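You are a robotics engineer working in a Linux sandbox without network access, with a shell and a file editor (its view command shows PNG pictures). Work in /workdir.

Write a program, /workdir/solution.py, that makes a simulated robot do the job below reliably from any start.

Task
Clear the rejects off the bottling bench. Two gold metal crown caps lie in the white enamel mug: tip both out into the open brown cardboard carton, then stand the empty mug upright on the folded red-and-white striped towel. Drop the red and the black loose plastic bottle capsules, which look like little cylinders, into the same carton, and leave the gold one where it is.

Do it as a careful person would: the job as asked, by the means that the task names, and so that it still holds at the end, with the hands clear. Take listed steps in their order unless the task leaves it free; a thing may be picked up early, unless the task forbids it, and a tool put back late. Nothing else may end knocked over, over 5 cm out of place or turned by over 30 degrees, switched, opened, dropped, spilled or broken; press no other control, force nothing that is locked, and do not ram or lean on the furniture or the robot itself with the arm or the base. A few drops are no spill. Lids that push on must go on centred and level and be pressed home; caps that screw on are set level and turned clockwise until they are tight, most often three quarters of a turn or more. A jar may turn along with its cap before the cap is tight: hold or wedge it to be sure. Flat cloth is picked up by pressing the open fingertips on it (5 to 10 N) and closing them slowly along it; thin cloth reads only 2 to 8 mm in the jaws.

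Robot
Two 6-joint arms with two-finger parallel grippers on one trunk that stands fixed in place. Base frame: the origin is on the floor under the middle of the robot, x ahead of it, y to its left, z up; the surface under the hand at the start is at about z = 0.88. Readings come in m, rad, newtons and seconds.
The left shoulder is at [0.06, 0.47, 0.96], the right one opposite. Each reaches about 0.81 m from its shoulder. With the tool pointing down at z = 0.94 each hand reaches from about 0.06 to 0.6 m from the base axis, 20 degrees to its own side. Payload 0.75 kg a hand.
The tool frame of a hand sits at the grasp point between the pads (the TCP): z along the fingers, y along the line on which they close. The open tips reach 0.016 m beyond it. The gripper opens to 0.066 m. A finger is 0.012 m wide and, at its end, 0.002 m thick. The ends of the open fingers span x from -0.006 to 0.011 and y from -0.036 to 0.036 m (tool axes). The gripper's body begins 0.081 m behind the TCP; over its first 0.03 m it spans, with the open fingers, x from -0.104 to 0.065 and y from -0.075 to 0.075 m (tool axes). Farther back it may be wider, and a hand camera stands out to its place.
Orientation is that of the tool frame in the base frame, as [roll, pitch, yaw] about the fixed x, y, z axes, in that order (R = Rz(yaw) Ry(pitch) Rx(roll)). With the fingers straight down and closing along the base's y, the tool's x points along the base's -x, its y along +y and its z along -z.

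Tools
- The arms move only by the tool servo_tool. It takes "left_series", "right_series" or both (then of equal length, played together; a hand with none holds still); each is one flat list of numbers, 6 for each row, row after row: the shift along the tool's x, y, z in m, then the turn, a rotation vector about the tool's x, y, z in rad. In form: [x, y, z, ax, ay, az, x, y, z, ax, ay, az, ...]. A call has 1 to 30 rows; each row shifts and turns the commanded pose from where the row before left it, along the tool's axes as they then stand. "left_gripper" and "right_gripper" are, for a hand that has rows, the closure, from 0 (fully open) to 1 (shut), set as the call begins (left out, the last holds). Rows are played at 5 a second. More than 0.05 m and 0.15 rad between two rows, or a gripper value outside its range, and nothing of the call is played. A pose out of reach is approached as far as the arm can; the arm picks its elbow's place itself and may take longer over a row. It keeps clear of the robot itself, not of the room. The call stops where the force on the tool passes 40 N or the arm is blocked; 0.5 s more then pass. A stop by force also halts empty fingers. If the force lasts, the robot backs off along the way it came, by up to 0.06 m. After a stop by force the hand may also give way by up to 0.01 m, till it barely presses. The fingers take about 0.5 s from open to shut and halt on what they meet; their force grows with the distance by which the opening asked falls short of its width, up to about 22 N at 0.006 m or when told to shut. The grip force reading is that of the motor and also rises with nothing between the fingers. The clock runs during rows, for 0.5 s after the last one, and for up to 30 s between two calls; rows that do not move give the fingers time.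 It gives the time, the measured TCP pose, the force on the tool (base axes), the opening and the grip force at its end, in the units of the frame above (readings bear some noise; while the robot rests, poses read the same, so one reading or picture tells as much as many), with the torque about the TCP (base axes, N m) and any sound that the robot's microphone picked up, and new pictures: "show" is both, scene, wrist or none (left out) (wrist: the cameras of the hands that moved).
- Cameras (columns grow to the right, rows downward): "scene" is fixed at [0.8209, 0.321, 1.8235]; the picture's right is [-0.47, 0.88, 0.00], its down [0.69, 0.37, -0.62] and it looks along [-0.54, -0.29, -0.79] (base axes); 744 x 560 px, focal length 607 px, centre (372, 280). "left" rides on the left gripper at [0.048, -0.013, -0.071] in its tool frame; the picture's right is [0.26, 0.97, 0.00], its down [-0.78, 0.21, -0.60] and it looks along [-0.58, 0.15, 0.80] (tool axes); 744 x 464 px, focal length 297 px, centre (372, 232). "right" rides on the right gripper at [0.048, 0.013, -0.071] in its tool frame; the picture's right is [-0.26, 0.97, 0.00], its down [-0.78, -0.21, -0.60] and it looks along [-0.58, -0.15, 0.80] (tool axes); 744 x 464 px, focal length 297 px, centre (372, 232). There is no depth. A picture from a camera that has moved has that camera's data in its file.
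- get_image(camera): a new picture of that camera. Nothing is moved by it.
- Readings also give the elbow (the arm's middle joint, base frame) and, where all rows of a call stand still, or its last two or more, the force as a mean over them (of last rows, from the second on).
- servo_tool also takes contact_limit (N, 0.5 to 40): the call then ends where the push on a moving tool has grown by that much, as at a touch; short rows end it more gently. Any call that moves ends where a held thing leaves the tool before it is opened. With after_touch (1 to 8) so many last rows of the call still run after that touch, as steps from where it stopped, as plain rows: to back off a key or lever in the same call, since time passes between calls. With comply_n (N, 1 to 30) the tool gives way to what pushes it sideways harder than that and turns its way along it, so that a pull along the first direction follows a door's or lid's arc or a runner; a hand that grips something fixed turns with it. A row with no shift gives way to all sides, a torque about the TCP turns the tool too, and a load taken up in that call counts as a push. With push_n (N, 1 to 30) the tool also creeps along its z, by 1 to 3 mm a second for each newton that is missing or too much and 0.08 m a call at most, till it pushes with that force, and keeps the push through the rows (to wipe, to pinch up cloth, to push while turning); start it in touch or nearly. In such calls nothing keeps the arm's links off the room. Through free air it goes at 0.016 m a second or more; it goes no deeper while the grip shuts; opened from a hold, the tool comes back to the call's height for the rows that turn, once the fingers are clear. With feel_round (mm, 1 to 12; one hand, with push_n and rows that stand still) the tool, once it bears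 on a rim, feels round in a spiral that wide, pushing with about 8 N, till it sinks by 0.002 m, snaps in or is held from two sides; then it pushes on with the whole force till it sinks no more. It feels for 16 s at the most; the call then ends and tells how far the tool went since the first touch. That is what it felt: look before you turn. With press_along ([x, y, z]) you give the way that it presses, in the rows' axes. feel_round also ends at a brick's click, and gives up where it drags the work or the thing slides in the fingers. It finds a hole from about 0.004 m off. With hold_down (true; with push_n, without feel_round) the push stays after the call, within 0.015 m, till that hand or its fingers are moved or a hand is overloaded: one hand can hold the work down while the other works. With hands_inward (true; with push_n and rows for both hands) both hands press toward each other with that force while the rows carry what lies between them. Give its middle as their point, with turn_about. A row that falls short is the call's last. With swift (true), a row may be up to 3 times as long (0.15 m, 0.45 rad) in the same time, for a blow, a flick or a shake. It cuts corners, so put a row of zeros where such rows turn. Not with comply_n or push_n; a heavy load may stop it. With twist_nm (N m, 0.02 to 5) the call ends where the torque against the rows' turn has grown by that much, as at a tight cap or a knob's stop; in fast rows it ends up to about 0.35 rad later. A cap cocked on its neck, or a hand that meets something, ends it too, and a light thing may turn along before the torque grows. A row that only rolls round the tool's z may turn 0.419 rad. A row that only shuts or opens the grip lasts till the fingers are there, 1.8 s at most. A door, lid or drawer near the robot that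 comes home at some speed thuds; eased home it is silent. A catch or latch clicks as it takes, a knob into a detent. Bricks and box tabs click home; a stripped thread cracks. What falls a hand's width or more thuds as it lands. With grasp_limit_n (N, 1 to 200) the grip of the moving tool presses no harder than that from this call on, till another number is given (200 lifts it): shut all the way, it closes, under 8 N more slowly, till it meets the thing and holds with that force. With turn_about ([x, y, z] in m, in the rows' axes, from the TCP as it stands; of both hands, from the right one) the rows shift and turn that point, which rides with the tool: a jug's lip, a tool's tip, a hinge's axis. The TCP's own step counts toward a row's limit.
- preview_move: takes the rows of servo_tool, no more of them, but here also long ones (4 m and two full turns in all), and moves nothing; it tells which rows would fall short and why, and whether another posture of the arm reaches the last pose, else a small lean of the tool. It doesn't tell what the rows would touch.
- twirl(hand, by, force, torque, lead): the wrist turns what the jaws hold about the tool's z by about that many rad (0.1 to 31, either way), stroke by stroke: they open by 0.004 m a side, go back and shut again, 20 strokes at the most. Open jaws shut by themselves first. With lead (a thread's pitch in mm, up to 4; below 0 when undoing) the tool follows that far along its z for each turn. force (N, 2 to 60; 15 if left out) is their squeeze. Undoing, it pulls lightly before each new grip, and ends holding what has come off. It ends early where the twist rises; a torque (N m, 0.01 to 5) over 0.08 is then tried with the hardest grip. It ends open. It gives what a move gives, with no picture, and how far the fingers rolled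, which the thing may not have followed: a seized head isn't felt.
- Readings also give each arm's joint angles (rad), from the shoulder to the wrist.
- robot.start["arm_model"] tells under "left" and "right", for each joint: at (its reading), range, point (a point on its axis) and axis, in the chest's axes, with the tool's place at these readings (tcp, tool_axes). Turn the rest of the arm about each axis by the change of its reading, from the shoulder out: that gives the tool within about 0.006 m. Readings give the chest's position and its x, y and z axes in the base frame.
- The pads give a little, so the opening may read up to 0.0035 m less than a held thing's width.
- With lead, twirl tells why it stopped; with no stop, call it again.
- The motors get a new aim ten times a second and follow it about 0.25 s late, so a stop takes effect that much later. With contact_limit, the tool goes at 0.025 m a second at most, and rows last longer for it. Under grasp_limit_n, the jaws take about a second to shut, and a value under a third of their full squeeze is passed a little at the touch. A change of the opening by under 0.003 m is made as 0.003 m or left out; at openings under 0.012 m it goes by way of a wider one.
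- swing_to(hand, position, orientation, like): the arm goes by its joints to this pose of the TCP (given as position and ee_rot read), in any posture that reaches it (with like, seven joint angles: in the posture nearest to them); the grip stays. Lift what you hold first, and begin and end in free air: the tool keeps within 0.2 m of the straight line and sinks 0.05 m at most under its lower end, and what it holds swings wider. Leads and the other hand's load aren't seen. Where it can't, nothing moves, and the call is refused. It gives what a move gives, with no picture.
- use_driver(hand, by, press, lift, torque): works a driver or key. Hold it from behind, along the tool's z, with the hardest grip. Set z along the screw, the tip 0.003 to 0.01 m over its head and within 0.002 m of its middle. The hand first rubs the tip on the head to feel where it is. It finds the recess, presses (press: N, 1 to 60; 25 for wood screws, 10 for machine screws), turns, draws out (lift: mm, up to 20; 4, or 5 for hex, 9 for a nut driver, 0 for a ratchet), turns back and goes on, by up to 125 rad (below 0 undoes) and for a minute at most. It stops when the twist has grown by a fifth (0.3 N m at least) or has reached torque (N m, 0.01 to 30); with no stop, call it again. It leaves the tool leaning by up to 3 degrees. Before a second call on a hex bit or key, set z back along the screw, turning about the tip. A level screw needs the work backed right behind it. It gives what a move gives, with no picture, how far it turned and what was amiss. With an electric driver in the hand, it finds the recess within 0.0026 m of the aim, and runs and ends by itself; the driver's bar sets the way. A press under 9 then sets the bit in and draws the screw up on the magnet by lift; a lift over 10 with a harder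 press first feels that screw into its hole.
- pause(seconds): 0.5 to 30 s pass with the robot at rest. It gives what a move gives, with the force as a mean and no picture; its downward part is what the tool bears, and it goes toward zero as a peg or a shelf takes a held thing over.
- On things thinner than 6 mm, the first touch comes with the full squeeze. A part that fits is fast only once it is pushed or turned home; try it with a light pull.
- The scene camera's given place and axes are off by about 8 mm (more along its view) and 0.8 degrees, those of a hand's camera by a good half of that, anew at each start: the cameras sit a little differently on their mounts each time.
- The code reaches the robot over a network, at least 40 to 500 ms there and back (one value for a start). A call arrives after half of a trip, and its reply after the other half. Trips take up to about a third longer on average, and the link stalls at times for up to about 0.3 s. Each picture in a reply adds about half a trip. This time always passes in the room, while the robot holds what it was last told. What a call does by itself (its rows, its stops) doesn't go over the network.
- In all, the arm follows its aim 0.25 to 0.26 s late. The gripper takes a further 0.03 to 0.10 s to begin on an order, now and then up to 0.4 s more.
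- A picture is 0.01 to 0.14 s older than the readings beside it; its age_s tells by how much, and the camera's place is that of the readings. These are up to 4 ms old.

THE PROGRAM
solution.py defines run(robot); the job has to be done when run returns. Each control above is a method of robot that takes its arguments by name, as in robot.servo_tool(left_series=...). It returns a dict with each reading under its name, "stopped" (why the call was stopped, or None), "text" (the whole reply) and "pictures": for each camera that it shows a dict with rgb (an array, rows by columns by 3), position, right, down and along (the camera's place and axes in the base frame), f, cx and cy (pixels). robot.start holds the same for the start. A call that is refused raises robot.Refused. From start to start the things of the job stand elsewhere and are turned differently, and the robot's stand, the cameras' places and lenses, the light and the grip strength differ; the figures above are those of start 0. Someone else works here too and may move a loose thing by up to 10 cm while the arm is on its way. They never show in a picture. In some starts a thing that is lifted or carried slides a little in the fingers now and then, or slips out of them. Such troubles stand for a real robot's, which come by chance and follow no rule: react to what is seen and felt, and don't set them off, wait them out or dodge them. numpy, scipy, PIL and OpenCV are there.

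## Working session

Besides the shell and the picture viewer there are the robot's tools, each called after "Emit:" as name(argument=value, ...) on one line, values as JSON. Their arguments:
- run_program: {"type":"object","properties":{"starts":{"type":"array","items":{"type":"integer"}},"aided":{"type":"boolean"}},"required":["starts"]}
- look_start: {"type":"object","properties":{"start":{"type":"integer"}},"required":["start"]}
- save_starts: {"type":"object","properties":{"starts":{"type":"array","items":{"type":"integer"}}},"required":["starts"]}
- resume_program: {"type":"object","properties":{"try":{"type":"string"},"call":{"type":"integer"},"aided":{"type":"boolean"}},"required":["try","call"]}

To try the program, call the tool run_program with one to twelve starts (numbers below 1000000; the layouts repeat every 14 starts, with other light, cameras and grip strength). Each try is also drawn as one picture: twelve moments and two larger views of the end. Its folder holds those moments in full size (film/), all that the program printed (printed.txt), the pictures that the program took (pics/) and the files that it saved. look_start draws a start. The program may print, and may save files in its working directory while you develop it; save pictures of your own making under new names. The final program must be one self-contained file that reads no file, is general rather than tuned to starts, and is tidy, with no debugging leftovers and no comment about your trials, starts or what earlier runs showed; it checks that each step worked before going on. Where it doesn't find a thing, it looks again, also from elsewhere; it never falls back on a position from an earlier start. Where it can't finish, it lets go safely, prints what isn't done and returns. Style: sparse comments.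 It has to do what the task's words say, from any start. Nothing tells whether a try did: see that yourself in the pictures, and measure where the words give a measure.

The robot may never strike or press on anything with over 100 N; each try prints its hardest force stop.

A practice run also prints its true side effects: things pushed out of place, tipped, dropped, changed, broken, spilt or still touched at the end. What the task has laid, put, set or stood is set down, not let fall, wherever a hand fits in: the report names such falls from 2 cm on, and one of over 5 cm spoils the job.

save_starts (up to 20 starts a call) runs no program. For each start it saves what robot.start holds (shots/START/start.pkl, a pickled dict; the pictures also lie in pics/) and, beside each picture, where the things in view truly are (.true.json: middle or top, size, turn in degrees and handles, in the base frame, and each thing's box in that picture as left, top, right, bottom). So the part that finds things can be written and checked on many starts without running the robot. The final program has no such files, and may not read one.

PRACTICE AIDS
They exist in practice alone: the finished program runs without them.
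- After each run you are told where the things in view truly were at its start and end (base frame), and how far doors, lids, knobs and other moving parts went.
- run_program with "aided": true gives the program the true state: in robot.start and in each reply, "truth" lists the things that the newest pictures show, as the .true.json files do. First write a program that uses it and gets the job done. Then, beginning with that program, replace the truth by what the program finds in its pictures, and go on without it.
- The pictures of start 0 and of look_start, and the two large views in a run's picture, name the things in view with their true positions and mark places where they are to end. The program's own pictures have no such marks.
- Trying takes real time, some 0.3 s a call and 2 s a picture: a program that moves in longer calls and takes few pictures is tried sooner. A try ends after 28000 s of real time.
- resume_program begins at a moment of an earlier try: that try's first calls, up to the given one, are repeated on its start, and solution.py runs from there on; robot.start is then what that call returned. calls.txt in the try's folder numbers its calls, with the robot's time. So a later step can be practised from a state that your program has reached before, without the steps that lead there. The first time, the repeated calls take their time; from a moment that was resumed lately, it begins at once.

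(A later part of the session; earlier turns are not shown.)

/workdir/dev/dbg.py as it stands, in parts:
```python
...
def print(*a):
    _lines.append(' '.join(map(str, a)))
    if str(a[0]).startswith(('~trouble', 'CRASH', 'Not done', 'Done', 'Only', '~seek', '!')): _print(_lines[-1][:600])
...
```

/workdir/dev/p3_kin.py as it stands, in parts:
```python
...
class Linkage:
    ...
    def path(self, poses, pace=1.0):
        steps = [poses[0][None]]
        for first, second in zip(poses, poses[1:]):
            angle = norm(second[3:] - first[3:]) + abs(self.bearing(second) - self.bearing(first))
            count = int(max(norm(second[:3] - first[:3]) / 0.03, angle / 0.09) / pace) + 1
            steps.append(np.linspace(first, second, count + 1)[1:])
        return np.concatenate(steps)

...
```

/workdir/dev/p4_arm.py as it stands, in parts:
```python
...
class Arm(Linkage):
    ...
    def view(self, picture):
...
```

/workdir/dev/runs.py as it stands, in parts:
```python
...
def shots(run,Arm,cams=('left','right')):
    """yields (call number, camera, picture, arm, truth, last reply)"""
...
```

```bash
cd /workdir; cat dev/p3_kin.py dev/p4_arm.py dev/p5_room.py
```

```text
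def hand_balls(opening):
    """The hand as balls (x, y, z, radius) in the tool frame."""
    finger = ((0.011, 0.002, 0.006), (0.0, 0.003, 0.008), (-0.014, 0.005, 0.011), (-0.03, 0.008, 0.015),
              (-0.048, 0.013, 0.02), (-0.068, 0.018, 0.025))
    balls = [(0.002, side * (opening / 2 + y), z, r) for side in (-1, 1) for z, y, r in finger]
    balls += [(x, y, -0.102, 0.021) for y in np.linspace(-0.085, 0.085, 7) for x in (-0.01, 0.01)]
    balls += [(-0.085, 0, -0.112, 0.033), (-0.045, 0, -0.115, 0.024), (0.052, 0, -0.078, 0.024)]
    balls += [(0, 0, -0.13, 0.04), (0, 0, -0.165, 0.04), (0, 0, -0.2, 0.042)]
    return np.array(balls)


def shifted(pose, shift):
    return pose + np.pad(shift, (0, 3))


class Linkage:
    """An arm's geometry. A pose is (x, y, z, lean outward, lean to the left, roll): the angles
    count from a tool that points straight down, in the vertical plane through the shoulder."""

    def __init__(self, start, side):
        model = start["arm_model"][side]
        points = np.array(model["point"]) + start["chest position"]
        self.shoulder = points[1]
        upper = points[3] - points[1]
        self.upper, self.fore = norm(upper), norm(points[5] - points[3])
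        self.hand = norm(np.array(model["tcp"]) - model["point"][5])
        self.most_slope = np.arctan2(upper[0], upper[2]) + model["range"][1][1] - model["at"][1]
        self.most_bend = model["range"][5][1]

    def bearing(self, point):
        return np.arctan2(point[..., 1] - self.shoulder[1], point[..., 0] - self.shoulder[0])

    def frames(self, poses):
        swing = Rotation.from_rotvec(poses[..., [4, 3, 3]] * [1, -1, 0])
        down = Rotation.from_rotvec([0, np.pi, 0]) * Rotation.from_rotvec(poses[..., 5:] * UP)
        return (Rotation.from_rotvec(self.bearing(poses)[..., None] * UP) * swing * down).as_matrix()

    def pose_of(self, position, frame):
        tip = turn(-self.bearing(position)) @ frame[:, 2]
        pose = np.r_[position, np.arctan2(norm(tip[:2]), -tip[2]) * tip[:2] / max(norm(tip[:2]), 1e-9), 0]
        rest = self.frames(pose).T @ frame
        pose[5] = np.arctan2(rest[1, 0], rest[0, 0])
        return pose

    def bringing(self, point, target, lean=0.0, roll=0.0, slew=0.0):
        """The pose that brings a point of the tool frame to the target, leaning slew off the plane."""
        pose = np.r_[target, lean * np.cos(slew), lean * np.sin(slew), roll - slew]
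        for _ in range(3):
            pose[:3] = target - self.frames(pose) @ point
        return pose

    def joints(self, position, frame):
        wrist = position - frame[..., 2] * self.hand
        line = wrist - self.shoulder
        length = norm(line, axis=-1, keepdims=True)
        along = (length ** 2 + self.upper ** 2 - self.fore ** 2) / (2 * length)
        lift = UP - line * line[..., 2:] / length ** 2
        lift *= np.sqrt(np.maximum(self.upper ** 2 - along ** 2, 0)) / norm(lift, axis=-1, keepdims=True)
        return self.shoulder + line * along / length + lift, wrist

    def reaches(self, poses):
        frames = self.frames(poses)
        elbow, wrist = self.joints(poses[..., :3], frames)
        out = heading(self.bearing(poses))
        slope = np.arctan2(((elbow - self.shoulder) * out).sum(-1), elbow[..., 2] - self.shoulder[2])
        bend = np.arccos(np.clip(((wrist - elbow) * frames[..., 2]).sum(-1) / self.fore, -1, 1))
        return ((norm(wrist - self.shoulder, axis=-1) < self.upper + self.fore - 0.022)
                & (((wrist - self.shoulder) * out).sum(-1) > 0.08) & (slope < self.most_slope - 0.08)
                & (bend < self.most_bend - 0.1) & ((bend > 0.5) | (np.abs(poses[..., 4]) < 0.02)))

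    def raised(self, pose, height, pull):
        """The pose lifted to this height and drawn towards the shoulder, leaning as reach requires."""
        pose = shifted(pose, max(height - pose[2], 0) * UP - pull * heading(self.bearing(pose)))
        options = pose + np.outer(np.arange(0, max(0.9 - pose[3], 0.01), 0.08), np.eye(6)[3])
        reached = self.reaches(options)
        return options[reached.argmax()] if reached.any() else self.drawn_in(options[-1])

    def drawn_in(self, pose):
        """The pose drawn towards the shoulder as far as reach requires."""
        options = pose - np.outer(np.arange(0, 0.25, 0.005), np.pad(heading(self.bearing(pose)), (0, 3)))
        return options[self.reaches(options).argmax()]

    def path(self, poses, pace=1.0):
        steps = [poses[0][None]]
        for first, second in zip(poses, poses[1:]):
            angle = norm(second[3:] - first[3:]) + abs(self.bearing(second) - self.bearing(first))
            count = int(max(norm(second[:3] - first[:3]) / 0.03, angle / 0.09) / pace) + 1
            steps.append(np.linspace(first, second, count + 1)[1:])
        return np.concatenate(steps)

    def balls(self, position, frame, tool):
        elbow, wrist = self.joints(position, frame)
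        links = np.concatenate([np.linspace(wrist, elbow, 8, axis=-2), np.linspace(elbow, self.shoulder, 8, axis=-2)], -2)
        middles = np.concatenate([position[..., None, :] + tool[:, :3] @ frame.swapaxes(-1, -2), links], -2)
        return middles, np.append(tool[:, 3], np.full(16, 0.042))


class Trouble(Exception):
    """A step didn't work out."""


class Arm(Linkage):
    """One arm with its camera. The soft joints trail their command by what trim makes up for."""

    def __init__(self, robot, side):
        super().__init__(robot.start, side)
        self.robot, self.side = robot, side
        self.held, self.load = None, np.zeros((0, 4))
        self.mount_errors, self.bench_colour = [], None
        self.read(robot.start)
        self.take_over()
        self.camera = self.in_tool_frame(self.view(robot.start["pictures"][side]))
        self.bench_colour = self.camera.bench_colour

    def read(self, reply):
        self.position = np.array(reply[self.side + "_position"])
        self.frame = Rotation.from_euler("xyz", reply[self.side + "_ee_rot"]).as_matrix()
        self.opening = reply[self.side + "_opening"]
        self.push = reply.get(self.side + "_mean force", reply[self.side + "_ft_force"])[2]

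    def take_over(self):
        self.pose, self.trim = self.pose_of(self.position, self.frame), np.zeros(3)
        self.command = self.pose.copy()

    def tool(self, opening=None):
        return np.concatenate([hand_balls(self.opening if opening is None else opening), self.load])

    def move(self, *poses, pace=1.0, rest=0, opening=None, **options):
        steps = self.path([self.command, *(shifted(pose, self.trim) for pose in poses)], pace)
        frames = self.frames(steps)
        back = frames[:-1].swapaxes(1, 2)
        rows = [np.r_[frame @ shift, Rotation.from_matrix(frame @ following).as_rotvec()]
                for frame, shift, following in zip(back, np.diff(steps[:, :3], axis=0), frames[1:])]
        rows += [np.zeros(6)] * rest
        if opening is not None:
            options[self.side + "_gripper"] = float(1 - opening / FULL_OPENING)
        for first in range(0, len(rows), 30):
            options[self.side + "_series"] = np.ravel(rows[first:first + 30]).tolist()
            try:
                reply = self.robot.servo_tool(**options)
            except self.robot.Refused as refusal:
                self.take_over()
                raise Trouble(f"a move was refused ({refusal})") from refusal
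            self.read(reply)
            if reply["stopped"] or "out of reach" in reply["text"]:
                self.take_over()
                raise Trouble(f"the {self.side} arm was stopped ({reply['stopped'] or 'out of reach'})")
        self.command = steps[-1]
        if poses:
            self.pose = poses[-1].copy()

    def settle(self, within=0.0025):
        for _ in range(4):
            error = self.pose[:3] - self.position
            if norm(error) < within:
                break
            self.trim = np.clip(self.trim + error, -0.04, 0.04)
            self.move(self.pose, rest=1)

    def grip(self, opening, force=200):
        self.move(rest=6, opening=opening, grasp_limit_n=force)

    def holds(self, least=SHUT):
        """Whether the fingers, given time to shut, still have something between them."""
        self.move(rest=3, opening=0.0)
        return self.opening > least

    def look(self):
        return self.view(self.robot.get_image(camera=self.side)["pictures"][self.side])

    def in_tool_frame(self, view):
        view.origin, view.axes = (view.origin - self.position) @ self.frame, view.axes @ self.frame
        return view

    def view(self, picture):
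        if self.opening > 0.055:
            error = mount_error(View(picture, self.bench_colour), self.position, self.frame, self.opening)
            if error is not None:
                self.mount_errors.append(error)
        view = View(picture, self.bench_colour)
        if self.mount_errors:
            view.origin += self.frame @ np.median(self.mount_errors, axis=0)
        for side in (-1, 1):
            view.hide(self.position + finger_points(self.opening, side) @ self.frame.T)
        return view


class Room:
    """What stands on the bench, and motions that keep clear of it."""

    def __init__(self):
        self.carton, self.bottles, self.things = None, [], {}

    def note_bottles(self, view):
        """Takes in the bottles that a view shows, and forgets those that it shows to be gone."""
        heights = np.linspace(0.02, 0.11, 8)[:, None] * UP
        dark = np.float32(view.light < -0.25)
        old = [bottle for bottle in self.bottles if view.mean(dark, at(bottle.xy, BENCH) + heights, 1)[0] > 0.5]
        new = find_bottles(view)
        self.bottles = new + [bottle for bottle in old if all(norm(bottle.xy - other.xy) > 0.06 for other in new)]

    def rule_out(self, xy, reach):
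        """Forgets what was taken for a bottle at a place where something else has been found."""
        self.bottles = [bottle for bottle in self.bottles if norm(bottle.xy - xy[:2]) > reach]

    def gaps(self, arm, poses, tool, droop=0.0):
        """For each pose, the least gap between the arm and each obstacle."""
        middles, radii = arm.balls(poses[:, :3], arm.frames(poses), tool)
        xy, z = middles[..., :2], middles[..., 2] - droop
        posts = [Post(bottle.xy, radius, BENCH + height) for bottle in self.bottles
                 for height, radius in ((0.2, 0.0375), (0.3, 0.02))]
        posts += [post for thing in self.things.values() for post in thing]
        gaps = [np.hypot(np.maximum(norm(xy - post.xy, axis=-1) - post.radius, 0), np.maximum(z - post.top, 0))
                for post in posts]
        gaps.append(z - BENCH + (xy[..., 0] < BENCH_EDGE))
        if self.carton:
            gaps.append(np.hypot(depth_inside(self.carton, CARTON_HALF, xy), np.maximum(z - CARTON_TOP, 0)))
        return (np.array(gaps) - radii).min(-1).T

    def risk(self, gaps):
        berth = np.where(np.arange(gaps.shape[-1]) < 2 * len(self.bottles), 0.018, 0.012)
        return np.exp(-gaps / berth).sum()

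    def choose(self, arm, plans, what, opening=None):
        """Of plans (price, poses), the poses with the least price and risk."""
        best, tool = (np.inf, None), arm.tool(opening)
        for price, poses in sorted(plans, key=lambda plan: plan[0]):
            if price > best[0]:
                break
            steps = arm.path(poses, 0.7)
            if arm.reaches(steps).all():
                gaps = self.gaps(arm, steps, tool).min(0)
                cost = price + self.risk(gaps)
                if gaps.min() > 0 and cost < best[0]:
                    best = cost, poses
        if best[1] is None:
            raise Trouble(f"there is no clear way to {what}")
        return best[1]

    def travel(self, arm, goal, **options):
        routes = [[]]
        for height in (1.05, 1.1, 1.15, 1.2, 1.26):
            for pull in (0, 0.07, 0.14):
                first, second = arm.raised(arm.pose, height, pull), arm.raised(goal, height, pull)
                routes += [[first], [second], [first, second]]
        best, tool = (np.inf, None), arm.tool(max(arm.opening, options.get("opening", 0)))
        for route in routes:
            steps = arm.path([arm.pose, *route, goal])
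            price = 0.02 * len(steps)
            if price < best[0] and arm.reaches(shifted(steps[2:-2], arm.trim)).all():
                gaps = self.gaps(arm, steps, tool, droop=0.02)
                cost = price + self.risk(gaps)
                if (gaps >= np.minimum(gaps[[0, -1]].min(0) - 0.003, 0.005)).all() and cost < best[0]:
                    best = cost, route
        if best[1] is None:
            raise Trouble(f"there is no clear route for the {arm.side} arm")
        arm.move(*best[1], goal, **options)

    def viewpoint(self, arm, target, best_lean, distance):
        """A pose from which the hand camera sees the target beside the fingertips."""
        plans = []
        for lean, roll, back in product(rad(np.arange(0, 51, 10)), rad([0, -30, 30, -60, 60]), (0, 0.06)):
            pose = arm.bringing([-0.02, 0, distance + back], target, lean, roll)
            plans.append((0.3 * abs(lean - best_lean) + 0.1 * abs(roll) + back, [pose]))
        return self.choose(arm, plans, "look at the bench", FULL_OPENING)[0]

    def overlook(self, arm, floor):
        """The pose that shows the hand camera most of these points in the carton, and the points that it misses."""
        clear = cv2.erode(arm.camera.free, np.ones((41, 41)), borderValue=0)

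        def shown(pose):
            frame = arm.frames(pose)
            eye = pose[:3] + frame @ arm.camera.origin
            mouth = floor + (eye - floor) * (CARTON_TOP - BENCH) / (eye[2] - BENCH)
            return (depth_inside(self.carton, CARTON_HALF, mouth) > 0) & (arm.camera.pick(clear, (floor - pose[:3]) @ frame) > 0)

        places = grid(around(self.carton.xy, 0.081), 0.04).reshape(-1, 2)
        poses = np.array([[*xy, *rest] for xy in places
                          for rest in product((1.06, 1.12), rad([0, 15, 30, 45]), [0], rad([-140, -90, -40, 0, 40, 90, 140]))])
        plans = [(0.1 * abs(pose[5]) - 3 * shown(pose).mean(), [pose]) for pose in poses[arm.reaches(poses)]]
        pose = self.choose(arm, plans, "look into the carton", FULL_OPENING)[0]
        print("~overlook", pose, shown(pose).mean())
        return pose, floor[~shown(pose)]

    def mug_grasp(self, arm, mug):
        """Poses over and at the rim, with one finger inside the mug."""
        plans = []
        for lean in rad([0, 8, 16]):
            for roll in rad(np.arange(-100, 61, 10)):
                grasp = arm.bringing(RIM_IN_HAND, mug.rim, lean, roll)
                plans.append((3 * lean + 0.15 * abs(roll + 0.3), [arm.raised(grasp, grasp[2] + 0.06, 0), grasp]))
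        return self.choose(arm, plans, "the mug's rim", RIM_OPENING)

    def tipping(self, arm, mug):
        """Poses that tip the mug, hanging under the fingers, so that the caps land in the carton."""
        plans = []
        for offset in grid(around((0, 0), 0.041), 0.02).reshape(-1, 2):
            poses, target = [], self.carton.xy + offset
            for lean in rad(np.arange(85, 156, 10)):
                pose = np.r_[target, 1.15 + 0.06 * ramp(lean, 1.8, 2.4), lean, 0, rad(45)]
                for _ in range(3):
                    frame = arm.frames(pose)
                    axis = frame @ mug.axis
                    down = axis * axis[2] - UP
                    lip = frame @ mug.rim + MUG_RADIUS * down / norm(down)
                    pose[:2] = target - lip[:2] - THROW * axis[:2] / norm(axis[:2])
                poses.append(pose)
                if axis[2] < np.cos(rad(133)):
                    break
            for rise in (0, 0.02, 0.04, 0.07):
                reached = [arm.drawn_in(shifted(pose, rise * UP)) for pose in poses]
                landings = (target + np.subtract(reached, poses)[:, :2])[-4:-1]
                margin = depth_inside(self.carton, CARTON_HALF, landings).min()
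                if margin > 0.03:
                    ready = arm.drawn_in(np.r_[reached[0][:3] + 0.02 * UP, rad(55), 0, rad(45)])
                    plans.append((12 * (CARTON_HALF[1] - margin) + 2 * norm(landings[0] - self.carton.xy) + 4 * rise,
                                  [arm.raised(ready, 0, 0.02), *reached]))
        return self.choose(arm, plans, "tip the mug over the carton")

    def standing(self, arm, mug, foot):
        """Poses over and at the place where the held mug is to stand upright."""
        plans, tilt = [], np.cross(mug.axis, -UP)
        upright = Rotation.from_rotvec(tilt * np.arcsin(norm(tilt)) / max(norm(tilt), 1e-9)).as_matrix()
        for roll in rad(np.arange(-90, 61, 15)):
            frame = arm.frames(np.r_[foot, 0, 0, roll]) @ upright
            pose = arm.pose_of(foot + MUG_HEIGHT * UP - frame @ mug.rim, frame)
            if arm.reaches(pose):
                price = 0.15 * abs(roll) + 2 * self.risk(self.gaps(arm, pose[None], hand_balls(RIM_OPENING)))
                plans.append((price, [arm.raised(pose, pose[2] + 0.09, 0), shifted(pose, 0.04 * UP)]))
        above, near = self.choose(arm, plans, "stand the mug down")
        return above, shifted(near, -0.04 * UP)

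    def capsule_grasp(self, arm, middle, axis):
        """Poses short of the capsule and with the fingers on both sides of it."""
        plans, along = [], np.arctan2(axis[1], axis[0]) - arm.bearing(middle)
        for slew in rad(np.arange(-90, 91, 15)) if axis[2] else wrap(along + np.array([0, np.pi])):
            for lean in rad(np.arange(0, 51, 10)):
                grasp = arm.bringing(CAPSULE_IN_HAND, middle, lean, slew=slew)
                hover = shifted(grasp, -0.065 * arm.frames(grasp)[:, 2])
                plans.append((0.2 * abs(slew) + 0.3 * abs(lean - 0.45), [hover, grasp, shifted(grasp, 0.05 * UP)]))
        return self.choose(arm, plans, "the capsule", FULL_OPENING)[:2]

    def dropping(self, arm, taken):
        """Poses over and in the carton's mouth, away from the places of earlier drops."""
        plans = []
        for offset in grid(around((0, 0), 0.041), 0.02).reshape(-1, 2):
            xy = self.carton.xy + offset
            price = 3 * norm(offset) + sum(20 * max(0.045 - norm(xy - other), 0) for other in taken)
            for lean, roll, height in product(rad([25, 40]), rad([0, -50, 50]), (0.99, 1.02, 1.05)):
                pose = arm.bringing(CAPSULE_IN_HAND, at(xy, height), lean, roll)
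                plans.append((price + 5 * height + 0.2 * (lean + abs(roll)), [arm.raised(pose, 1.08, 0), pose]))
        return self.choose(arm, plans, "the carton", 0.06)
```

```bash
cd /workdir; cat dev/p6_job.py; cat dev/dbg.py
```

```text
class Job:
    def __init__(self, robot):
        self.robot, self.room = robot, Room()
        self.left, self.right = Arm(robot, "left"), Arm(robot, "right")
        self.scene_camera = self.scene_colour = self.towel = None
        self.places, self.mug_left_at, self.mug_foot = {}, [], None
        self.mug_full, self.tipped, self.regrips = True, False, 0
        self.picked, self.drops, self.capsule_grasp = set(), [], None

    # Looking

    def scene(self):
        """A view from the scene camera with the robot and the carton hidden; keeps track of the carton."""
        view = View(self.robot.get_image(camera="scene")["pictures"]["scene"], self.scene_colour)
        if self.scene_camera:
            view.origin, view.axes = self.scene_camera
        for arm in (self.left, self.right):
            view.hide_balls(*arm.balls(arm.position, arm.frame, arm.tool()))
        known = self.room.carton
        if not known or carton_score(view, known.xy, known.yaw) < 0.85 * known.score:
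            found = find_carton(view, around(known.xy, 0.12) if known else CARTON_AREA)
            print("~carton", found)
            if found.score > 0.4:
                self.room.carton = found
        if self.room.carton:
            view.hide(box_points(self.room.carton, CARTON_HALF + 0.003, CARTON_TOP))
        return view

    def calibrate(self):
        view = self.scene()
        self.scene_camera, self.scene_colour = true_scene_camera(view), view.bench_colour
        self.room.carton = None

    def check_carton(self):
        before = self.room.carton
        self.scene()
        now = self.room.carton
        if norm(now.xy - before.xy) > 0.012 or abs(np.sin(now.yaw - before.yaw)) > 0.15:
            raise Trouble("the carton isn't where it was")

    def survey(self):
        """With the arms aside, notes the carton, the towel, the bottles and likely places of the rest."""
        for arm in (self.left, self.right):
            with suppress(Trouble):
                self.park(arm)
        view, self.places = self.scene(), {"mug": []}
        rim, score = find_mug(view, RIGHT_AREA)
        if score > 0.3:
            self.places["mug"].append(rim[:2])
            view.hide(mug_points(rim))
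        towel = find_towel(view, RIGHT_AREA)
        self.towel = towel if towel.score > 0.2 else None
        if self.towel:
            view.hide(box_points(towel, TOWEL_HALF + 0.005, TOWEL_TOP))
        self.room.note_bottles(view)
        for colour in ("red", "black"):
            self.places[colour] = [found.middle[:2] for found in find_capsules(view, colour, LEFT_AREA) if found.score > 0.25]
        print("~survey", self.towel, np.array([b.xy for b in self.room.bottles]).round(3).tolist(), self.places)
        if not self.room.carton:
            self.room.carton = self.seek_box(self.left, "carton", find_carton, 0.57)
            self.park(self.left)

    def guesses(self, name):
        for count in (1, 3):
            self.survey()
            yield from self.places[name][:count]

    def look_at(self, arm, target, lean, distance=0.17):
        self.room.travel(arm, self.room.viewpoint(arm, target, lean, distance), rest=1, opening=FULL_OPENING)
        return arm.look()

    def seek(self, arm, name, guesses, height, lean, find):
        """Looks at the guessed places, then all over the arm's side of the bench, till
        find(view, xy) gives (place, thing) from nearly above that place."""
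        sweep = [(x, y * np.sign(arm.shoulder[1])) for y in (0.3, 0.46, 0.14, -0.02) for x in (0.3, 0.42, 0.54)]
        for xy in chain(guesses, sweep):
            with suppress(Trouble):
                for _ in range(3):
                    view = self.look_at(arm, at(xy, height), lean)
                    found = find(view, xy)
                    if not found:
                        break
                    if norm(found[0] - xy) < 0.04:
                        return found[1], view
                    xy = found[0]
            print("~seek", name, xy)
        raise Trouble(f"the {name} wasn't found")

    def seek_box(self, arm, name, finder, least_score):
        def find(view, xy):
            box = finder(view, around(xy, 0.14))
            print("~box", box)
            return (box.xy, box) if box.score > least_score else None

        return self.seek(arm, name, [], CARTON_TOP, 0.0, find)[0]

    def look_into_carton(self):
        """Views from the left hand, one after the other, that together show the carton's floor."""
        self.scene()
        carton = self.room.carton
        floor = at(box_edges(carton.xy, carton.yaw, CARTON_HALF - 0.012, 6)[0], BENCH)
        for _ in range(3):
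            if len(floor):
                pose, floor = self.room.overlook(self.left, floor)
                self.room.travel(self.left, pose, rest=1, opening=FULL_OPENING)
                yield self.left.look(), carton

    # Handling

    def close_in(self, arm, hover, grasp, place, track, opening):
        """Takes the open fingers to the grasp, following the thing as the hand camera sees it."""
        self.room.travel(arm, hover, rest=1)
        self.check_carton()
        shift = np.zeros(3)
        for pose, within, leeway in ((hover, 0.006, 0.04), (hover, 0.006, 0.012), (grasp, 0.003, 0.014)):
            if pose is grasp:
                arm.move(shifted(grasp, shift), pace=0.5, rest=1, opening=opening)
            arm.settle(within)
            seen = track(arm.look(), place + shift, leeway)
            print("~close in", None if seen is None else seen - place - shift, arm.pose[:3] - arm.position)
            if seen is None or norm(seen - place - shift) > leeway:
                arm.move(shifted(hover, shift))
                raise Trouble("the thing to be picked up isn't where it was")
            shift = seen - place
            arm.pose = shifted(pose, shift)
            arm.settle(within)
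        return seen

    def lower(self, arm, pose):
        """Lowers what the hand holds till it stands, which should be at about this pose."""
        arm.move(shifted(pose, 0.05 * UP), pace=0.7, rest=1)
        arm.settle(0.005)
        arm.move(shifted(pose, 0.024 * UP), pace=0.4, rest=3)
        free = arm.push
        for _ in range(17):
            height = arm.position[2]
            arm.move(shifted(arm.pose, -0.004 * UP), rest=2)
            print("~lower", arm.position - pose[:3], arm.push)
            if arm.push > free + 7 and height - arm.position[2] < 0.002:
                arm.move(shifted(arm.pose, 0.005 * UP))
                return
            free = min(free, arm.push)
        raise Trouble("nothing was felt under the load")

    def let_go(self, arm, rise=0.07):
        arm.grip(min(arm.opening + 0.037, 0.06))
        arm.held, arm.load = None, np.zeros((0, 4))
        arm.move(arm.raised(arm.pose, arm.position[2] + rise, 0), pace=0.6)

    def park(self, arm):
        aside = np.r_[0.27, 0.58 * np.sign(arm.shoulder[1]), 1.14, 0.1, 0, 0]
        if not np.allclose(arm.pose, aside):
            self.room.travel(arm, aside)

    def withdraw(self, arm):
        """Puts back whatever the hand still holds, and takes the arm out of the way."""
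        if arm.held and not arm.holds():
            self.let_go(arm)
        elif isinstance(arm.held, Mug):
            self.set_mug_down(self.carry_mug(self.mug_foot), self.mug_foot)
        elif arm.held:
            self.room.travel(arm, shifted(self.capsule_grasp, 0.06 * UP))
            self.lower(arm, self.capsule_grasp)
            self.let_go(arm)
        self.park(arm)
        return True

    # The mug

    def inspect_mug(self):
        """Finds the mug and notes whether it holds caps: (mug, whether it stands on the towel)."""
        def find(view, xy):
            rim = measure_mug(view, xy, 0.16)
            return None if rim is None else (rim[:2], rim)

        guesses, self.mug_left_at = chain(self.mug_left_at, self.guesses("mug")), []
        rim, view = self.seek(self.right, "mug", guesses, BENCH + MUG_HEIGHT, 0.0, find)
        handle = find_handle(view, rim)
        self.mug_full = not self.tipped or gold_share(view, rim) > 0.012
        self.room.things["mug"] = [Post(rim[:2], MUG_RADIUS + 0.002, rim[2])]
        self.room.things["handle"] = [Post((rim + 0.058 * handle)[:2], 0.018, rim[2])]
        print("~handle", handle, "gold", gold_share(view, rim))
        view.hide(np.concatenate([mug_points(rim), mug_points(rim + 0.06 * handle, 0.016)]))
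        towel = find_towel(view, around(rim, 0.1))
        print("~towel", towel, depth_inside(towel, TOWEL_HALF, rim))
        raised = rim[2] - MUG_HEIGHT > (BENCH + TOWEL_TOP) / 2
        return Mug(rim, UP, handle), raised and towel.score > 0.06 and depth_inside(towel, TOWEL_HALF, rim) > 0.036

    def pick_mug(self, mug):
        arm = self.right
        del self.room.things["mug"]
        self.room.rule_out(mug.rim, 0.07)
        rim = self.close_in(arm, *self.room.mug_grasp(arm, mug), mug.rim, track_mug, RIM_OPENING)
        arm.grip(0)
        if not SHUT < arm.opening < 0.012:
            self.let_go(arm)
            raise Trouble("the fingers missed the mug's wall")
        del self.room.things["handle"]
        self.mug_foot = rim - MUG_HEIGHT * UP
        arm.held = Mug((rim - arm.position) @ arm.frame, UP @ arm.frame, mug.handle @ arm.frame)
        arm.move(arm.raised(arm.pose, arm.pose[2] + 0.07, 0), pace=0.5, rest=1)

    def held_mug(self):
        """The mug in the right hand's tool frame, as its camera shows it."""
        arm, mug = self.right, self.right.held
        rim, axis, share = fit_pinched_rim(arm.in_tool_frame(arm.look()), mug.rim, mug.axis)
        print("~held", rim, axis, round(share, 2), arm.opening)
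        if share > 0.45:
            mug = arm.held = Mug(rim, axis, mug.handle)
        middle = mug.rim - mug.axis * MUG_HEIGHT / 2
        arm.load = np.array([[*middle, 0.058], [*(middle + 0.052 * mug.handle), 0.032]])
        return mug

    def tip_mug(self, mug):
        arm = self.right
        ready, first, *poses = self.room.tipping(arm, mug)
        self.room.travel(arm, ready, pace=0.8)
        try:
            arm.move(first, pace=0.6, rest=1)
            arm.settle(0.006)
            self.check_carton()
            print("~tip", np.array(poses), self.room.carton)
            self.tipped = True
            arm.move(*poses, pace=0.4, rest=4)
            self.mug_full = False
        finally:
            arm.move(*[pose for pose in [*poses[::-1], first] if pose[3] < arm.pose[3]], ready)

    def carry_mug(self, foot):
        """Brings the mug upright over this place; returns the pose in which it would stand there."""
        arm = self.right
        for _ in range(3):
            above, pose = self.room.standing(arm, self.held_mug(), foot)
            if norm(arm.pose[:3] - above[:3]) < 0.015:
                break
            self.room.travel(arm, above, rest=1)
            if not arm.holds():
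                raise Trouble("the mug slipped out of the fingers")
        return pose

    def set_mug_down(self, pose, foot):
        self.lower(self.right, pose)
        self.let_go(self.right)
        self.room.things["mug"] = [Post(foot[:2], 0.075, foot[2] + MUG_HEIGHT)]
        self.mug_left_at = [foot[:2]]

    def over_towel(self):
        arm, view = self.right, self.right.look()
        view.hide(mug_points(arm.position + arm.frame @ arm.held.rim, MUG_RADIUS + 0.005))
        area = around(self.towel.xy, 0.12)
        seen = max(find_towel(self.scene(), area), find_towel(view, area), key=lambda box: box.score)
        print("~towel", seen, self.towel)
        return seen.score > 0.1 and norm(seen.xy - self.towel.xy) < 0.03

    def stand_mug(self):
        foot = at(self.towel.xy, TOWEL_TOP)
        pose = self.carry_mug(foot)
        if not self.over_towel():
            self.survey()
            if not self.towel or norm(self.towel.xy - foot[:2]) > 0.02:
                raise Trouble("the towel isn't where it was")
            pose = self.carry_mug(foot)
        self.set_mug_down(pose, foot)
        self.towel = None

    def clear_mug(self):
        """Does the next thing that the mug needs; true once it stands empty on the towel."""
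        arm = self.right
        if arm.held and not arm.holds():
            self.mug_left_at = [(arm.position + arm.frame @ arm.held.rim)[:2]]
            self.let_go(arm)
        elif arm.held and self.mug_full:
            mug = self.held_mug()
            if mug.rim[2] > RIM_IN_HAND[2] + MOST_SLIDE and self.regrips < 2:
                self.regrips += 1
                self.set_mug_down(self.carry_mug(self.mug_foot), self.mug_foot)
            else:
                self.tip_mug(mug)
        elif arm.held and self.towel:
            self.stand_mug()
        elif arm.held:
            self.withdraw(arm)
        else:
            mug, on_towel = self.inspect_mug()
            if on_towel and not self.mug_full:
                return True
            if not self.towel:
                self.survey()
            self.towel = self.towel or self.seek_box(arm, "towel", find_towel, 0.25)
            self.pick_mug(mug)
        return False

    def count_caps(self):
        if not self.tipped:
            raise Trouble("they weren't tipped out")
        places = []
        for view, carton in self.look_into_carton():
            found = find_caps(view, carton)
            if len(found) == 2 or any(norm(cap - other) > 0.06 for cap in found for other in places):
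                return True
            places += found
        if not places:
            raise Trouble("none is in sight there")
        print("Only one cap is in sight in the carton; the other may lie under it.")
        return True

    # The capsules

    def pick_capsule(self, colour):
        arm = self.left

        def find(view, xy):
            for capsule in measure_capsules(view, colour, xy, 0.2):
                if depth_inside(self.room.carton, CARTON_HALF, capsule.middle) < 0:
                    return capsule.middle[:2], capsule
            return None

        capsule, view = self.seek(arm, f"{colour} capsule", self.guesses(colour), BENCH + CAPSULE_HEIGHT / 2, rad(20), find)
        agreeing = [xy for xy in self.places[colour] if norm(xy - capsule.middle[:2]) < 0.05]
        middle = resting(np.mean([capsule.middle[:2], *agreeing[:1]], axis=0), capsule.axis)
        self.room.rule_out(middle, 0.04)
        others = [xy for other in ("red", "black") if other != colour for xy in self.places[other][:1]]
        others += [(near.middle + middle - capsule.middle)[:2] for other in ("red", "black", "gold")
                   for near in find_capsules(view, other, around(middle, 0.12)) if near.score > 0.5]
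        self.room.things["capsules"] = [Post(xy, 0.02, BENCH + CAPSULE_HEIGHT) for xy in others if norm(xy - middle[:2]) > 0.035]
        print("~others", middle, [post.xy for post in self.room.things["capsules"]])

        def track(view, place, reach):
            return track_capsule(view, colour, place, capsule.axis, reach)

        self.close_in(arm, *self.room.capsule_grasp(arm, middle, capsule.axis), middle, track, FULL_OPENING)
        arm.grip(0, force=10)
        arm.held, arm.load = capsule, np.array([[*CAPSULE_IN_HAND, 0.031]])
        self.picked.add(colour)
        self.capsule_grasp = arm.pose
        arm.move(shifted(arm.pose, 0.05 * UP), pace=0.6, rest=1)

    def drop_capsule(self):
        arm = self.left
        above, pose = self.room.dropping(arm, self.drops)
        self.room.travel(arm, above, rest=1)
        self.check_carton()
        arm.move(pose, pace=0.7, rest=1)
        print("~drop", pose, arm.position, arm.opening)
        self.drops.append(arm.position[:2])
        self.let_go(arm, 0.09)

    def lies_in_carton(self, colour):
        for view, carton in self.look_into_carton():
            found = find_capsules(view, colour, around(carton.xy, 0.15))
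            print("~in carton", [(round(c.score, 2), round(depth_inside(carton, CARTON_HALF, c.middle), 3)) for c in found])
            if any(capsule.score > 0.45 and depth_inside(carton, CARTON_HALF, capsule.middle) > -0.01 for capsule in found):
                return True
        return False

    def clear_capsule(self, colour):
        """Does the next thing that the capsule needs; true once it is seen in the carton."""
        arm = self.left
        if arm.held and arm.holds(0.015):
            self.drop_capsule()
        elif arm.held:
            self.let_go(arm)
        elif colour in self.picked and self.lies_in_carton(colour):
            return True
        else:
            self.pick_capsule(colour)
        return False

    # The whole job

    def work(self, step, *arguments):
        """Repeats a step till it reports that it's done; returns what stood in the way, if anything."""
        troubles = []
        for _ in range(40):
            try:
                if step(*arguments):
                    return None
            except Trouble as trouble:
                print("~trouble:", trouble)
                troubles.append(str(trouble))
                if troubles.count(troubles[-1]) > 3:
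                    break
        return troubles[-1] if troubles else "it didn't hold"

    def run(self):
        self.calibrate()
        steps = [("emptying the mug and standing it on the towel", self.clear_mug),
                 ("clearing the right hand", self.withdraw, self.right),
                 ("seeing the caps in the carton", self.count_caps)]
        for colour in ("red", "black"):
            steps += [(f"dropping the {colour} capsule into the carton", self.clear_capsule, colour),
                      ("clearing the left hand", self.withdraw, self.left)]
        results = [(name, self.work(*step)) for name, *step in steps]
        print("\n".join(f"Not done: {name} ({trouble})." for name, trouble in results if trouble) or "Done.")


def run(robot):
    Job(robot).run()


# ---- development wrapper
np.set_printoptions(precision=3, suppress=True, linewidth=250, legacy="1.25")
_run, _print, _lines = run, print, []
def print(*a):
    _lines.append(' '.join(map(str, a)))
    if str(a[0]).startswith(('~trouble', 'CRASH', 'Not done', 'Done', 'Only', '~seek', '!')): _print(_lines[-1][:600])
def run(robot):
    import pickle, traceback, time
    log = []
    class Spy:
        start = robot.start
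        Refused = robot.Refused
        def __getattr__(self, name):
            def call(**kw):
                o = getattr(robot, name)(**kw)
                side = 'left' if 'left_series' in kw else 'right'
                ex = [l for l in o['text'].split('\n') if not l.startswith(('left_', 'right_', 'chest', 'clock')) and 'allow a turn' not in l]
                if name == 'servo_tool':
                    print(f'  #{len(log)+1} t={o["clock"]} {side[0]} n={len(kw[side+"_series"])//6} p={o[side+"_position"]} F={o[side+"_ft_force"]} op={o[side+"_opening"]} q={np.round(o[side+"_joint angles"],2)[3:]}', o['stopped'] or '', ex or '')
                else:
                    print(f'  #{len(log)+1} {name} {kw}', [t for t in ex if 'heard' in t] or '')
                log.append((name, {k: v for k, v in kw.items() if 'series' not in k}, {k: v for k, v in o.items() if k != 'pictures'}))
                return o
            return call
    paths, _move = [], Arm.move
    def move(self, *poses, **kw):
        paths.append((len(log), self.side, self.path([self.pose, *poses], 0.5), self.tool(), self.position - self.pose[:3]))
        return _move(self, *poses, **kw)
    Arm.move = move
    try:
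        _run(Spy())
    except Exception:
        print('CRASH', traceback.format_exc()[-600:])
    print('cpu', time.process_time())
    pickle.dump(paths, open('paths.pkl', 'wb'))
    open('log.txt', 'w').write('\n'.join(_lines))
    pickle.dump((dict(robot.start, pictures=None), log), open('log.pkl', 'wb'))
```

```bash
cd /workdir; cat dev/runs.py dev/lib.py dev/t_h2.py dev/t_tr.py dev/show.py; ls /tmp/tr.pkl; ls runs | tail -45 | tr '\n' ' '; grep -n -E "~mug|~seek|get_image.*right|~held" runs/023_start405/log.txt | head -70 | cut -c1-140
```

```text
"""Pictures of a run with the arm state at the time."""
import json,pickle,glob,os,numpy as np
from PIL import Image
def pic(f):
    d=json.load(open(f.replace('.png','.json'))); d['rgb']=np.array(Image.open(f).convert('RGB')); d['file']=f; return d
class Fake:
    def __init__(s,start): s.start=start
def shots(run,Arm,cams=('left','right')):
    """yields (call number, camera, picture, arm, truth, last reply)"""
    start,log=pickle.load(open(run+'/log.pkl','rb'))
    start['pictures']={c:pic(f'{run}/pics/000_{c}.png') for c in ('left','right','scene')}
    arms={c:Arm(Fake(start),c) for c in ('left','right')}
    files={c:sorted(glob.glob(f'{run}/pics/*_{c}.png'))[1:] for c in ('left','right','scene')}
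    last=start
    for n,(name,kw,o) in enumerate(log,1):
        if name=='get_image':
            c=kw['camera']; f=files[c].pop(0)
            if c in cams: yield n,c,pic(f),arms.get(c,arms),o.get('truth'),last
        elif 'left_position' in o:
            last=o
            for a in arms.values(): a.read(o)
import glob
exec(''.join(open(f).read() for f in sorted(glob.glob('/workdir/dev/p[0-9]_*.py'))))
np.set_printoptions(precision=3,suppress=True,linewidth=200)
import sys,time; sys.path.insert(0,'/workdir/dev')
from lib import *; from runs import *; from show import sheet
for run in sys.argv[1:]:
    rim,axis=RIM_IN_HAND,-UP; out=run[-3:]; k=0
    for n,c,p,arm,truth,last in shots(run,Arm,('right',)):
        v=arm.view(p)
        if 0.001<arm.opening<0.02:
            k+=1
            if k>3: break
            rim,axis,share=fit_pinched_rim(arm.in_tool_frame(v),rim,axis)
            out+=f' | {np.round(rim*1000).astype(int)} {np.round(np.degrees(axis[:2])).astype(int)} {share:.2f}'
    print(out)
import sys,re; sys.path.insert(0,'/workdir/dev')
import lib; from lib import *; from runs import *
lib.print=lambda *a:None
num=lambda l:[float(x) for x in re.findall(r'-?\d+\.?\d*(?:e-?\d+)?',l)]
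out=[]
for run in sorted(glob.glob('runs/01[89]*')+glob.glob('runs/02[23]*')):
    T={}; 
    for l in open(run+'/log.txt'):
        if 'get_image' in l: n=int(num(l)[0])
        if l.startswith(('~red','~black')): col=l.split()[0][1:]; T[n]=(col,'find',np.array(num(l)[:3]))
        if l.startswith('~track'): T[n]=(col,'track',np.array(num(l)[:3]))
    for n,c,p,arm,t,l in shots(run,Arm,('left',)):
        v=arm.view(p)
        if n in T: out.append((run,n,*T[n],p['file'],v.origin,v.axes,v.bench_colour,arm.position,arm.frame,arm.opening))
    E=np.array(arm.mount_errors)*1000; d=np.abs(E-np.median(E,axis=0)).max(1)
    if d.max()>3 or len(E)<8: print(run[-3:],len(E),np.round(np.median(E,axis=0)),[(i,np.round(E[i]).tolist()) for i in np.where(d>3)[0]])
pickle.dump(out,open('/tmp/tr.pkl','wb'))
import sys,cv2,numpy as np,glob,os
def sheet(ims,out,cols=4,w=372):
    t=[]
    for name,im in ims:
        h=int(w*464/744) if all(i.shape[0]==464 for _,i in ims) else int(w*560/744)
        s=min(w/im.shape[1],h/im.shape[0]);r=cv2.resize(im,None,fx=s,fy=s,interpolation=cv2.INTER_AREA if s<1 else cv2.INTER_CUBIC)
        c=np.zeros((h,w,3),np.uint8);c[:r.shape[0],:r.shape[1]]=r[:h,:w]
        cv2.putText(c,str(name),(3,14),0,.45,(0,0,0),3);cv2.putText(c,str(name),(3,14),0,.45,(0,255,0),1);t.append(c)
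    while len(t)%cols:t.append(t[0]*0)
    cv2.imwrite(out,np.vstack([np.hstack(t[i:i+cols]) for i in range(0,len(t),cols)]))
if __name__=='__main__':
    cols=int(sys.argv[1]);fs=sys.argv[2:]
    sheet([(os.path.basename(f),cv2.imread(f)) for f in fs],'/tmp/a.png',cols,min(744,1400//cols))
/tmp/tr.pkl
016_start151 017_start149 017_start150 018_start200 018_start201 018_start202 018_start203 018_start204 018_start205 018_start206 018_start207 018_start208 018_start209 018_start210 018_start211 019_start205 019_start212 019_start213 019_start214 019_start215 019_start216 020_start103 020_start205 020_start212 021_start205 022_start300 022_start301 022_start302 022_start303 022_start304 022_start305 022_start306 022_start307 022_start308 022_start309 022_start310 022_start311 023_start303 023_start311 023_start400 023_start401 023_start402 023_start403 023_start404 023_start405 10:  #6 get_image {'camera': 'right'} 
11:~mug [ 0.403 -0.072  0.97 ] 0.66 0.52 [ 0.322 -0.142  1.185]
12:~seek mug [ 0.406 -0.07 ]
17:  #10 get_image {'camera': 'right'} 
18:~mug [ 0.403 -0.073  0.97 ] 0.64 0.53 [ 0.322 -0.143  1.184]
19:~seek mug [ 0.406 -0.07 ]
21:  #12 get_image {'camera': 'right'} 
22:~seek mug (0.3, -0.3)
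24:  #14 get_image {'camera': 'right'} 
25:~seek mug (0.42, -0.3)
27:  #16 get_image {'camera': 'right'} 
28:~seek mug (0.54, -0.3)
30:  #18 get_image {'camera': 'right'} 
31:~seek mug (0.3, -0.46)
33:  #20 get_image {'camera': 'right'} 
34:~seek mug (0.42, -0.46)
36:  #22 get_image {'camera': 'right'} 
37:~seek mug (0.54, -0.46)
39:  #24 get_image {'camera': 'right'} 
40:~mug [ 0.402 -0.075  0.972] 0.52 0.41 [ 0.245 -0.184  1.2  ]
41:~seek mug (0.3, -0.14)
43:  #26 get_image {'camera': 'right'} 
44:~mug [ 0.405 -0.075  0.966] 0.64 0.5 [ 0.327 -0.2    1.185]
45:~seek mug (0.42, -0.14)
47:  #28 get_image {'camera': 'right'} 
48:~seek mug (0.54, -0.14)
50:  #30 get_image {'camera': 'right'} 
51:~mug [ 0.403 -0.067  0.967] 0.8 0.72 [ 0.222 -0.099  1.152]
53:  #32 get_image {'camera': 'right'} 
54:~mug [ 0.403 -0.072  0.971] 0.65 0.52 [ 0.319 -0.136  1.184]
55:~seek mug [ 0.403 -0.067]
57:  #34 get_image {'camera': 'right'} 
58:~mug [ 0.406 -0.068  0.961] 0.68 0.46 [ 0.319 -0.088  1.162]
59:~seek mug (0.42, 0.02)
61:  #36 get_image {'camera': 'right'} 
62:~seek mug (0.54, 0.02)
68:  #40 get_image {'camera': 'right'} 
69:~mug [ 0.403 -0.072  0.97 ] 0.62 0.49 [ 0.322 -0.141  1.185]
70:~seek mug [ 0.406 -0.07 ]
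75:  #44 get_image {'camera': 'right'} 
76:~mug [ 0.404 -0.072  0.97 ] 0.66 0.54 [ 0.323 -0.141  1.185]
77:~seek mug [ 0.406 -0.07 ]
79:  #46 get_image {'camera': 'right'} 
80:~seek mug (0.3, -0.3)
82:  #48 get_image {'camera': 'right'} 
83:~seek mug (0.42, -0.3)
85:  #50 get_image {'camera': 'right'} 
86:~seek mug (0.54, -0.3)
88:  #52 get_image {'camera': 'right'} 
89:~seek mug (0.3, -0.46)
91:  #54 get_image {'camera': 'right'} 
92:~seek mug (0.42, -0.46)
94:  #56 get_image {'camera': 'right'} 
95:~seek mug (0.54, -0.46)
97:  #58 get_image {'camera': 'right'} 
98:~mug [ 0.403 -0.075  0.972] 0.56 0.45 [ 0.246 -0.185  1.201]
99:~seek mug (0.3, -0.14)
101:  #60 get_image {'camera': 'right'} 
102:~mug [ 0.405 -0.076  0.967] 0.6 0.47 [ 0.327 -0.2    1.186]
103:~seek mug (0.42, -0.14)
105:  #62 get_image {'camera': 'right'} 
106:~seek mug (0.54, -0.14)
108:  #64 get_image {'camera': 'right'} 
109:~mug [ 0.403 -0.067  0.967] 0.77 0.67 [ 0.222 -0.1    1.155]
111:  #66 get_image {'camera': 'right'} 
112:~mug [ 0.403 -0.071  0.971] 0.56 0.42 [ 0.32  -0.138  1.186]
113:~seek mug [ 0.403 -0.067]
115:  #68 get_image {'camera': 'right'} 
116:~mug [ 0.405 -0.068  0.962] 0.73 0.54 [ 0.319 -0.088  1.162]
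117:~seek mug (0.42, 0.02)
```

```bash
cd /workdir; cat > dev/t_ring.py <<'E'
import sys,re; sys.path.insert(0,'/workdir/dev')
import lib; from lib import *; from runs import *
lib.print=lambda *a:None
num=lambda l:[float(x) for x in re.findall(r'-?\d+\.?\d*(?:e-?\d+)?',l)]
out=[]
for run in sorted(glob.glob('runs/01[89]*')+glob.glob('runs/02[23]*')):
    T={}
    for l in open(run+'/log.txt'):
        if 'get_image' in l: n=int(num(l)[0])
        if l.startswith('~mug'): T[n]=('mug',np.array(num(l)[:3]))
        if l.startswith('~held'): T[n]=('held',np.array(num(l)[:6]))
    for n,c,p,arm,t,l in shots(run,Arm,('right','left')):
        v=arm.view(p)
        if c=='left' and n%3: continue
        out.append((run,n,c,*T.get(n,('none',None)),p['file'],v.origin,v.axes,v.bench_colour,arm.position,arm.frame,arm.opening))
pickle.dump(out,open('/tmp/ring.pkl','wb')); print(len(out))
E
time python3 dev/t_ring.py; ls runs/023_start405/pics | head; python3 dev/show.py 2 $(ls runs/023_start405/pics/*right.png | sed -n 2p) $(ls runs/023_start403/pics/*right.png | sed -n 7p)
```

```text
561
000_left.json
000_left.png
000_right.json
000_right.png
000_scene.json
000_scene.png
001_scene.json
001_scene.png
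005_scene.json
005_scene.png
real	0m25.749s
user	0m25.260s
sys	0m0.323s
```

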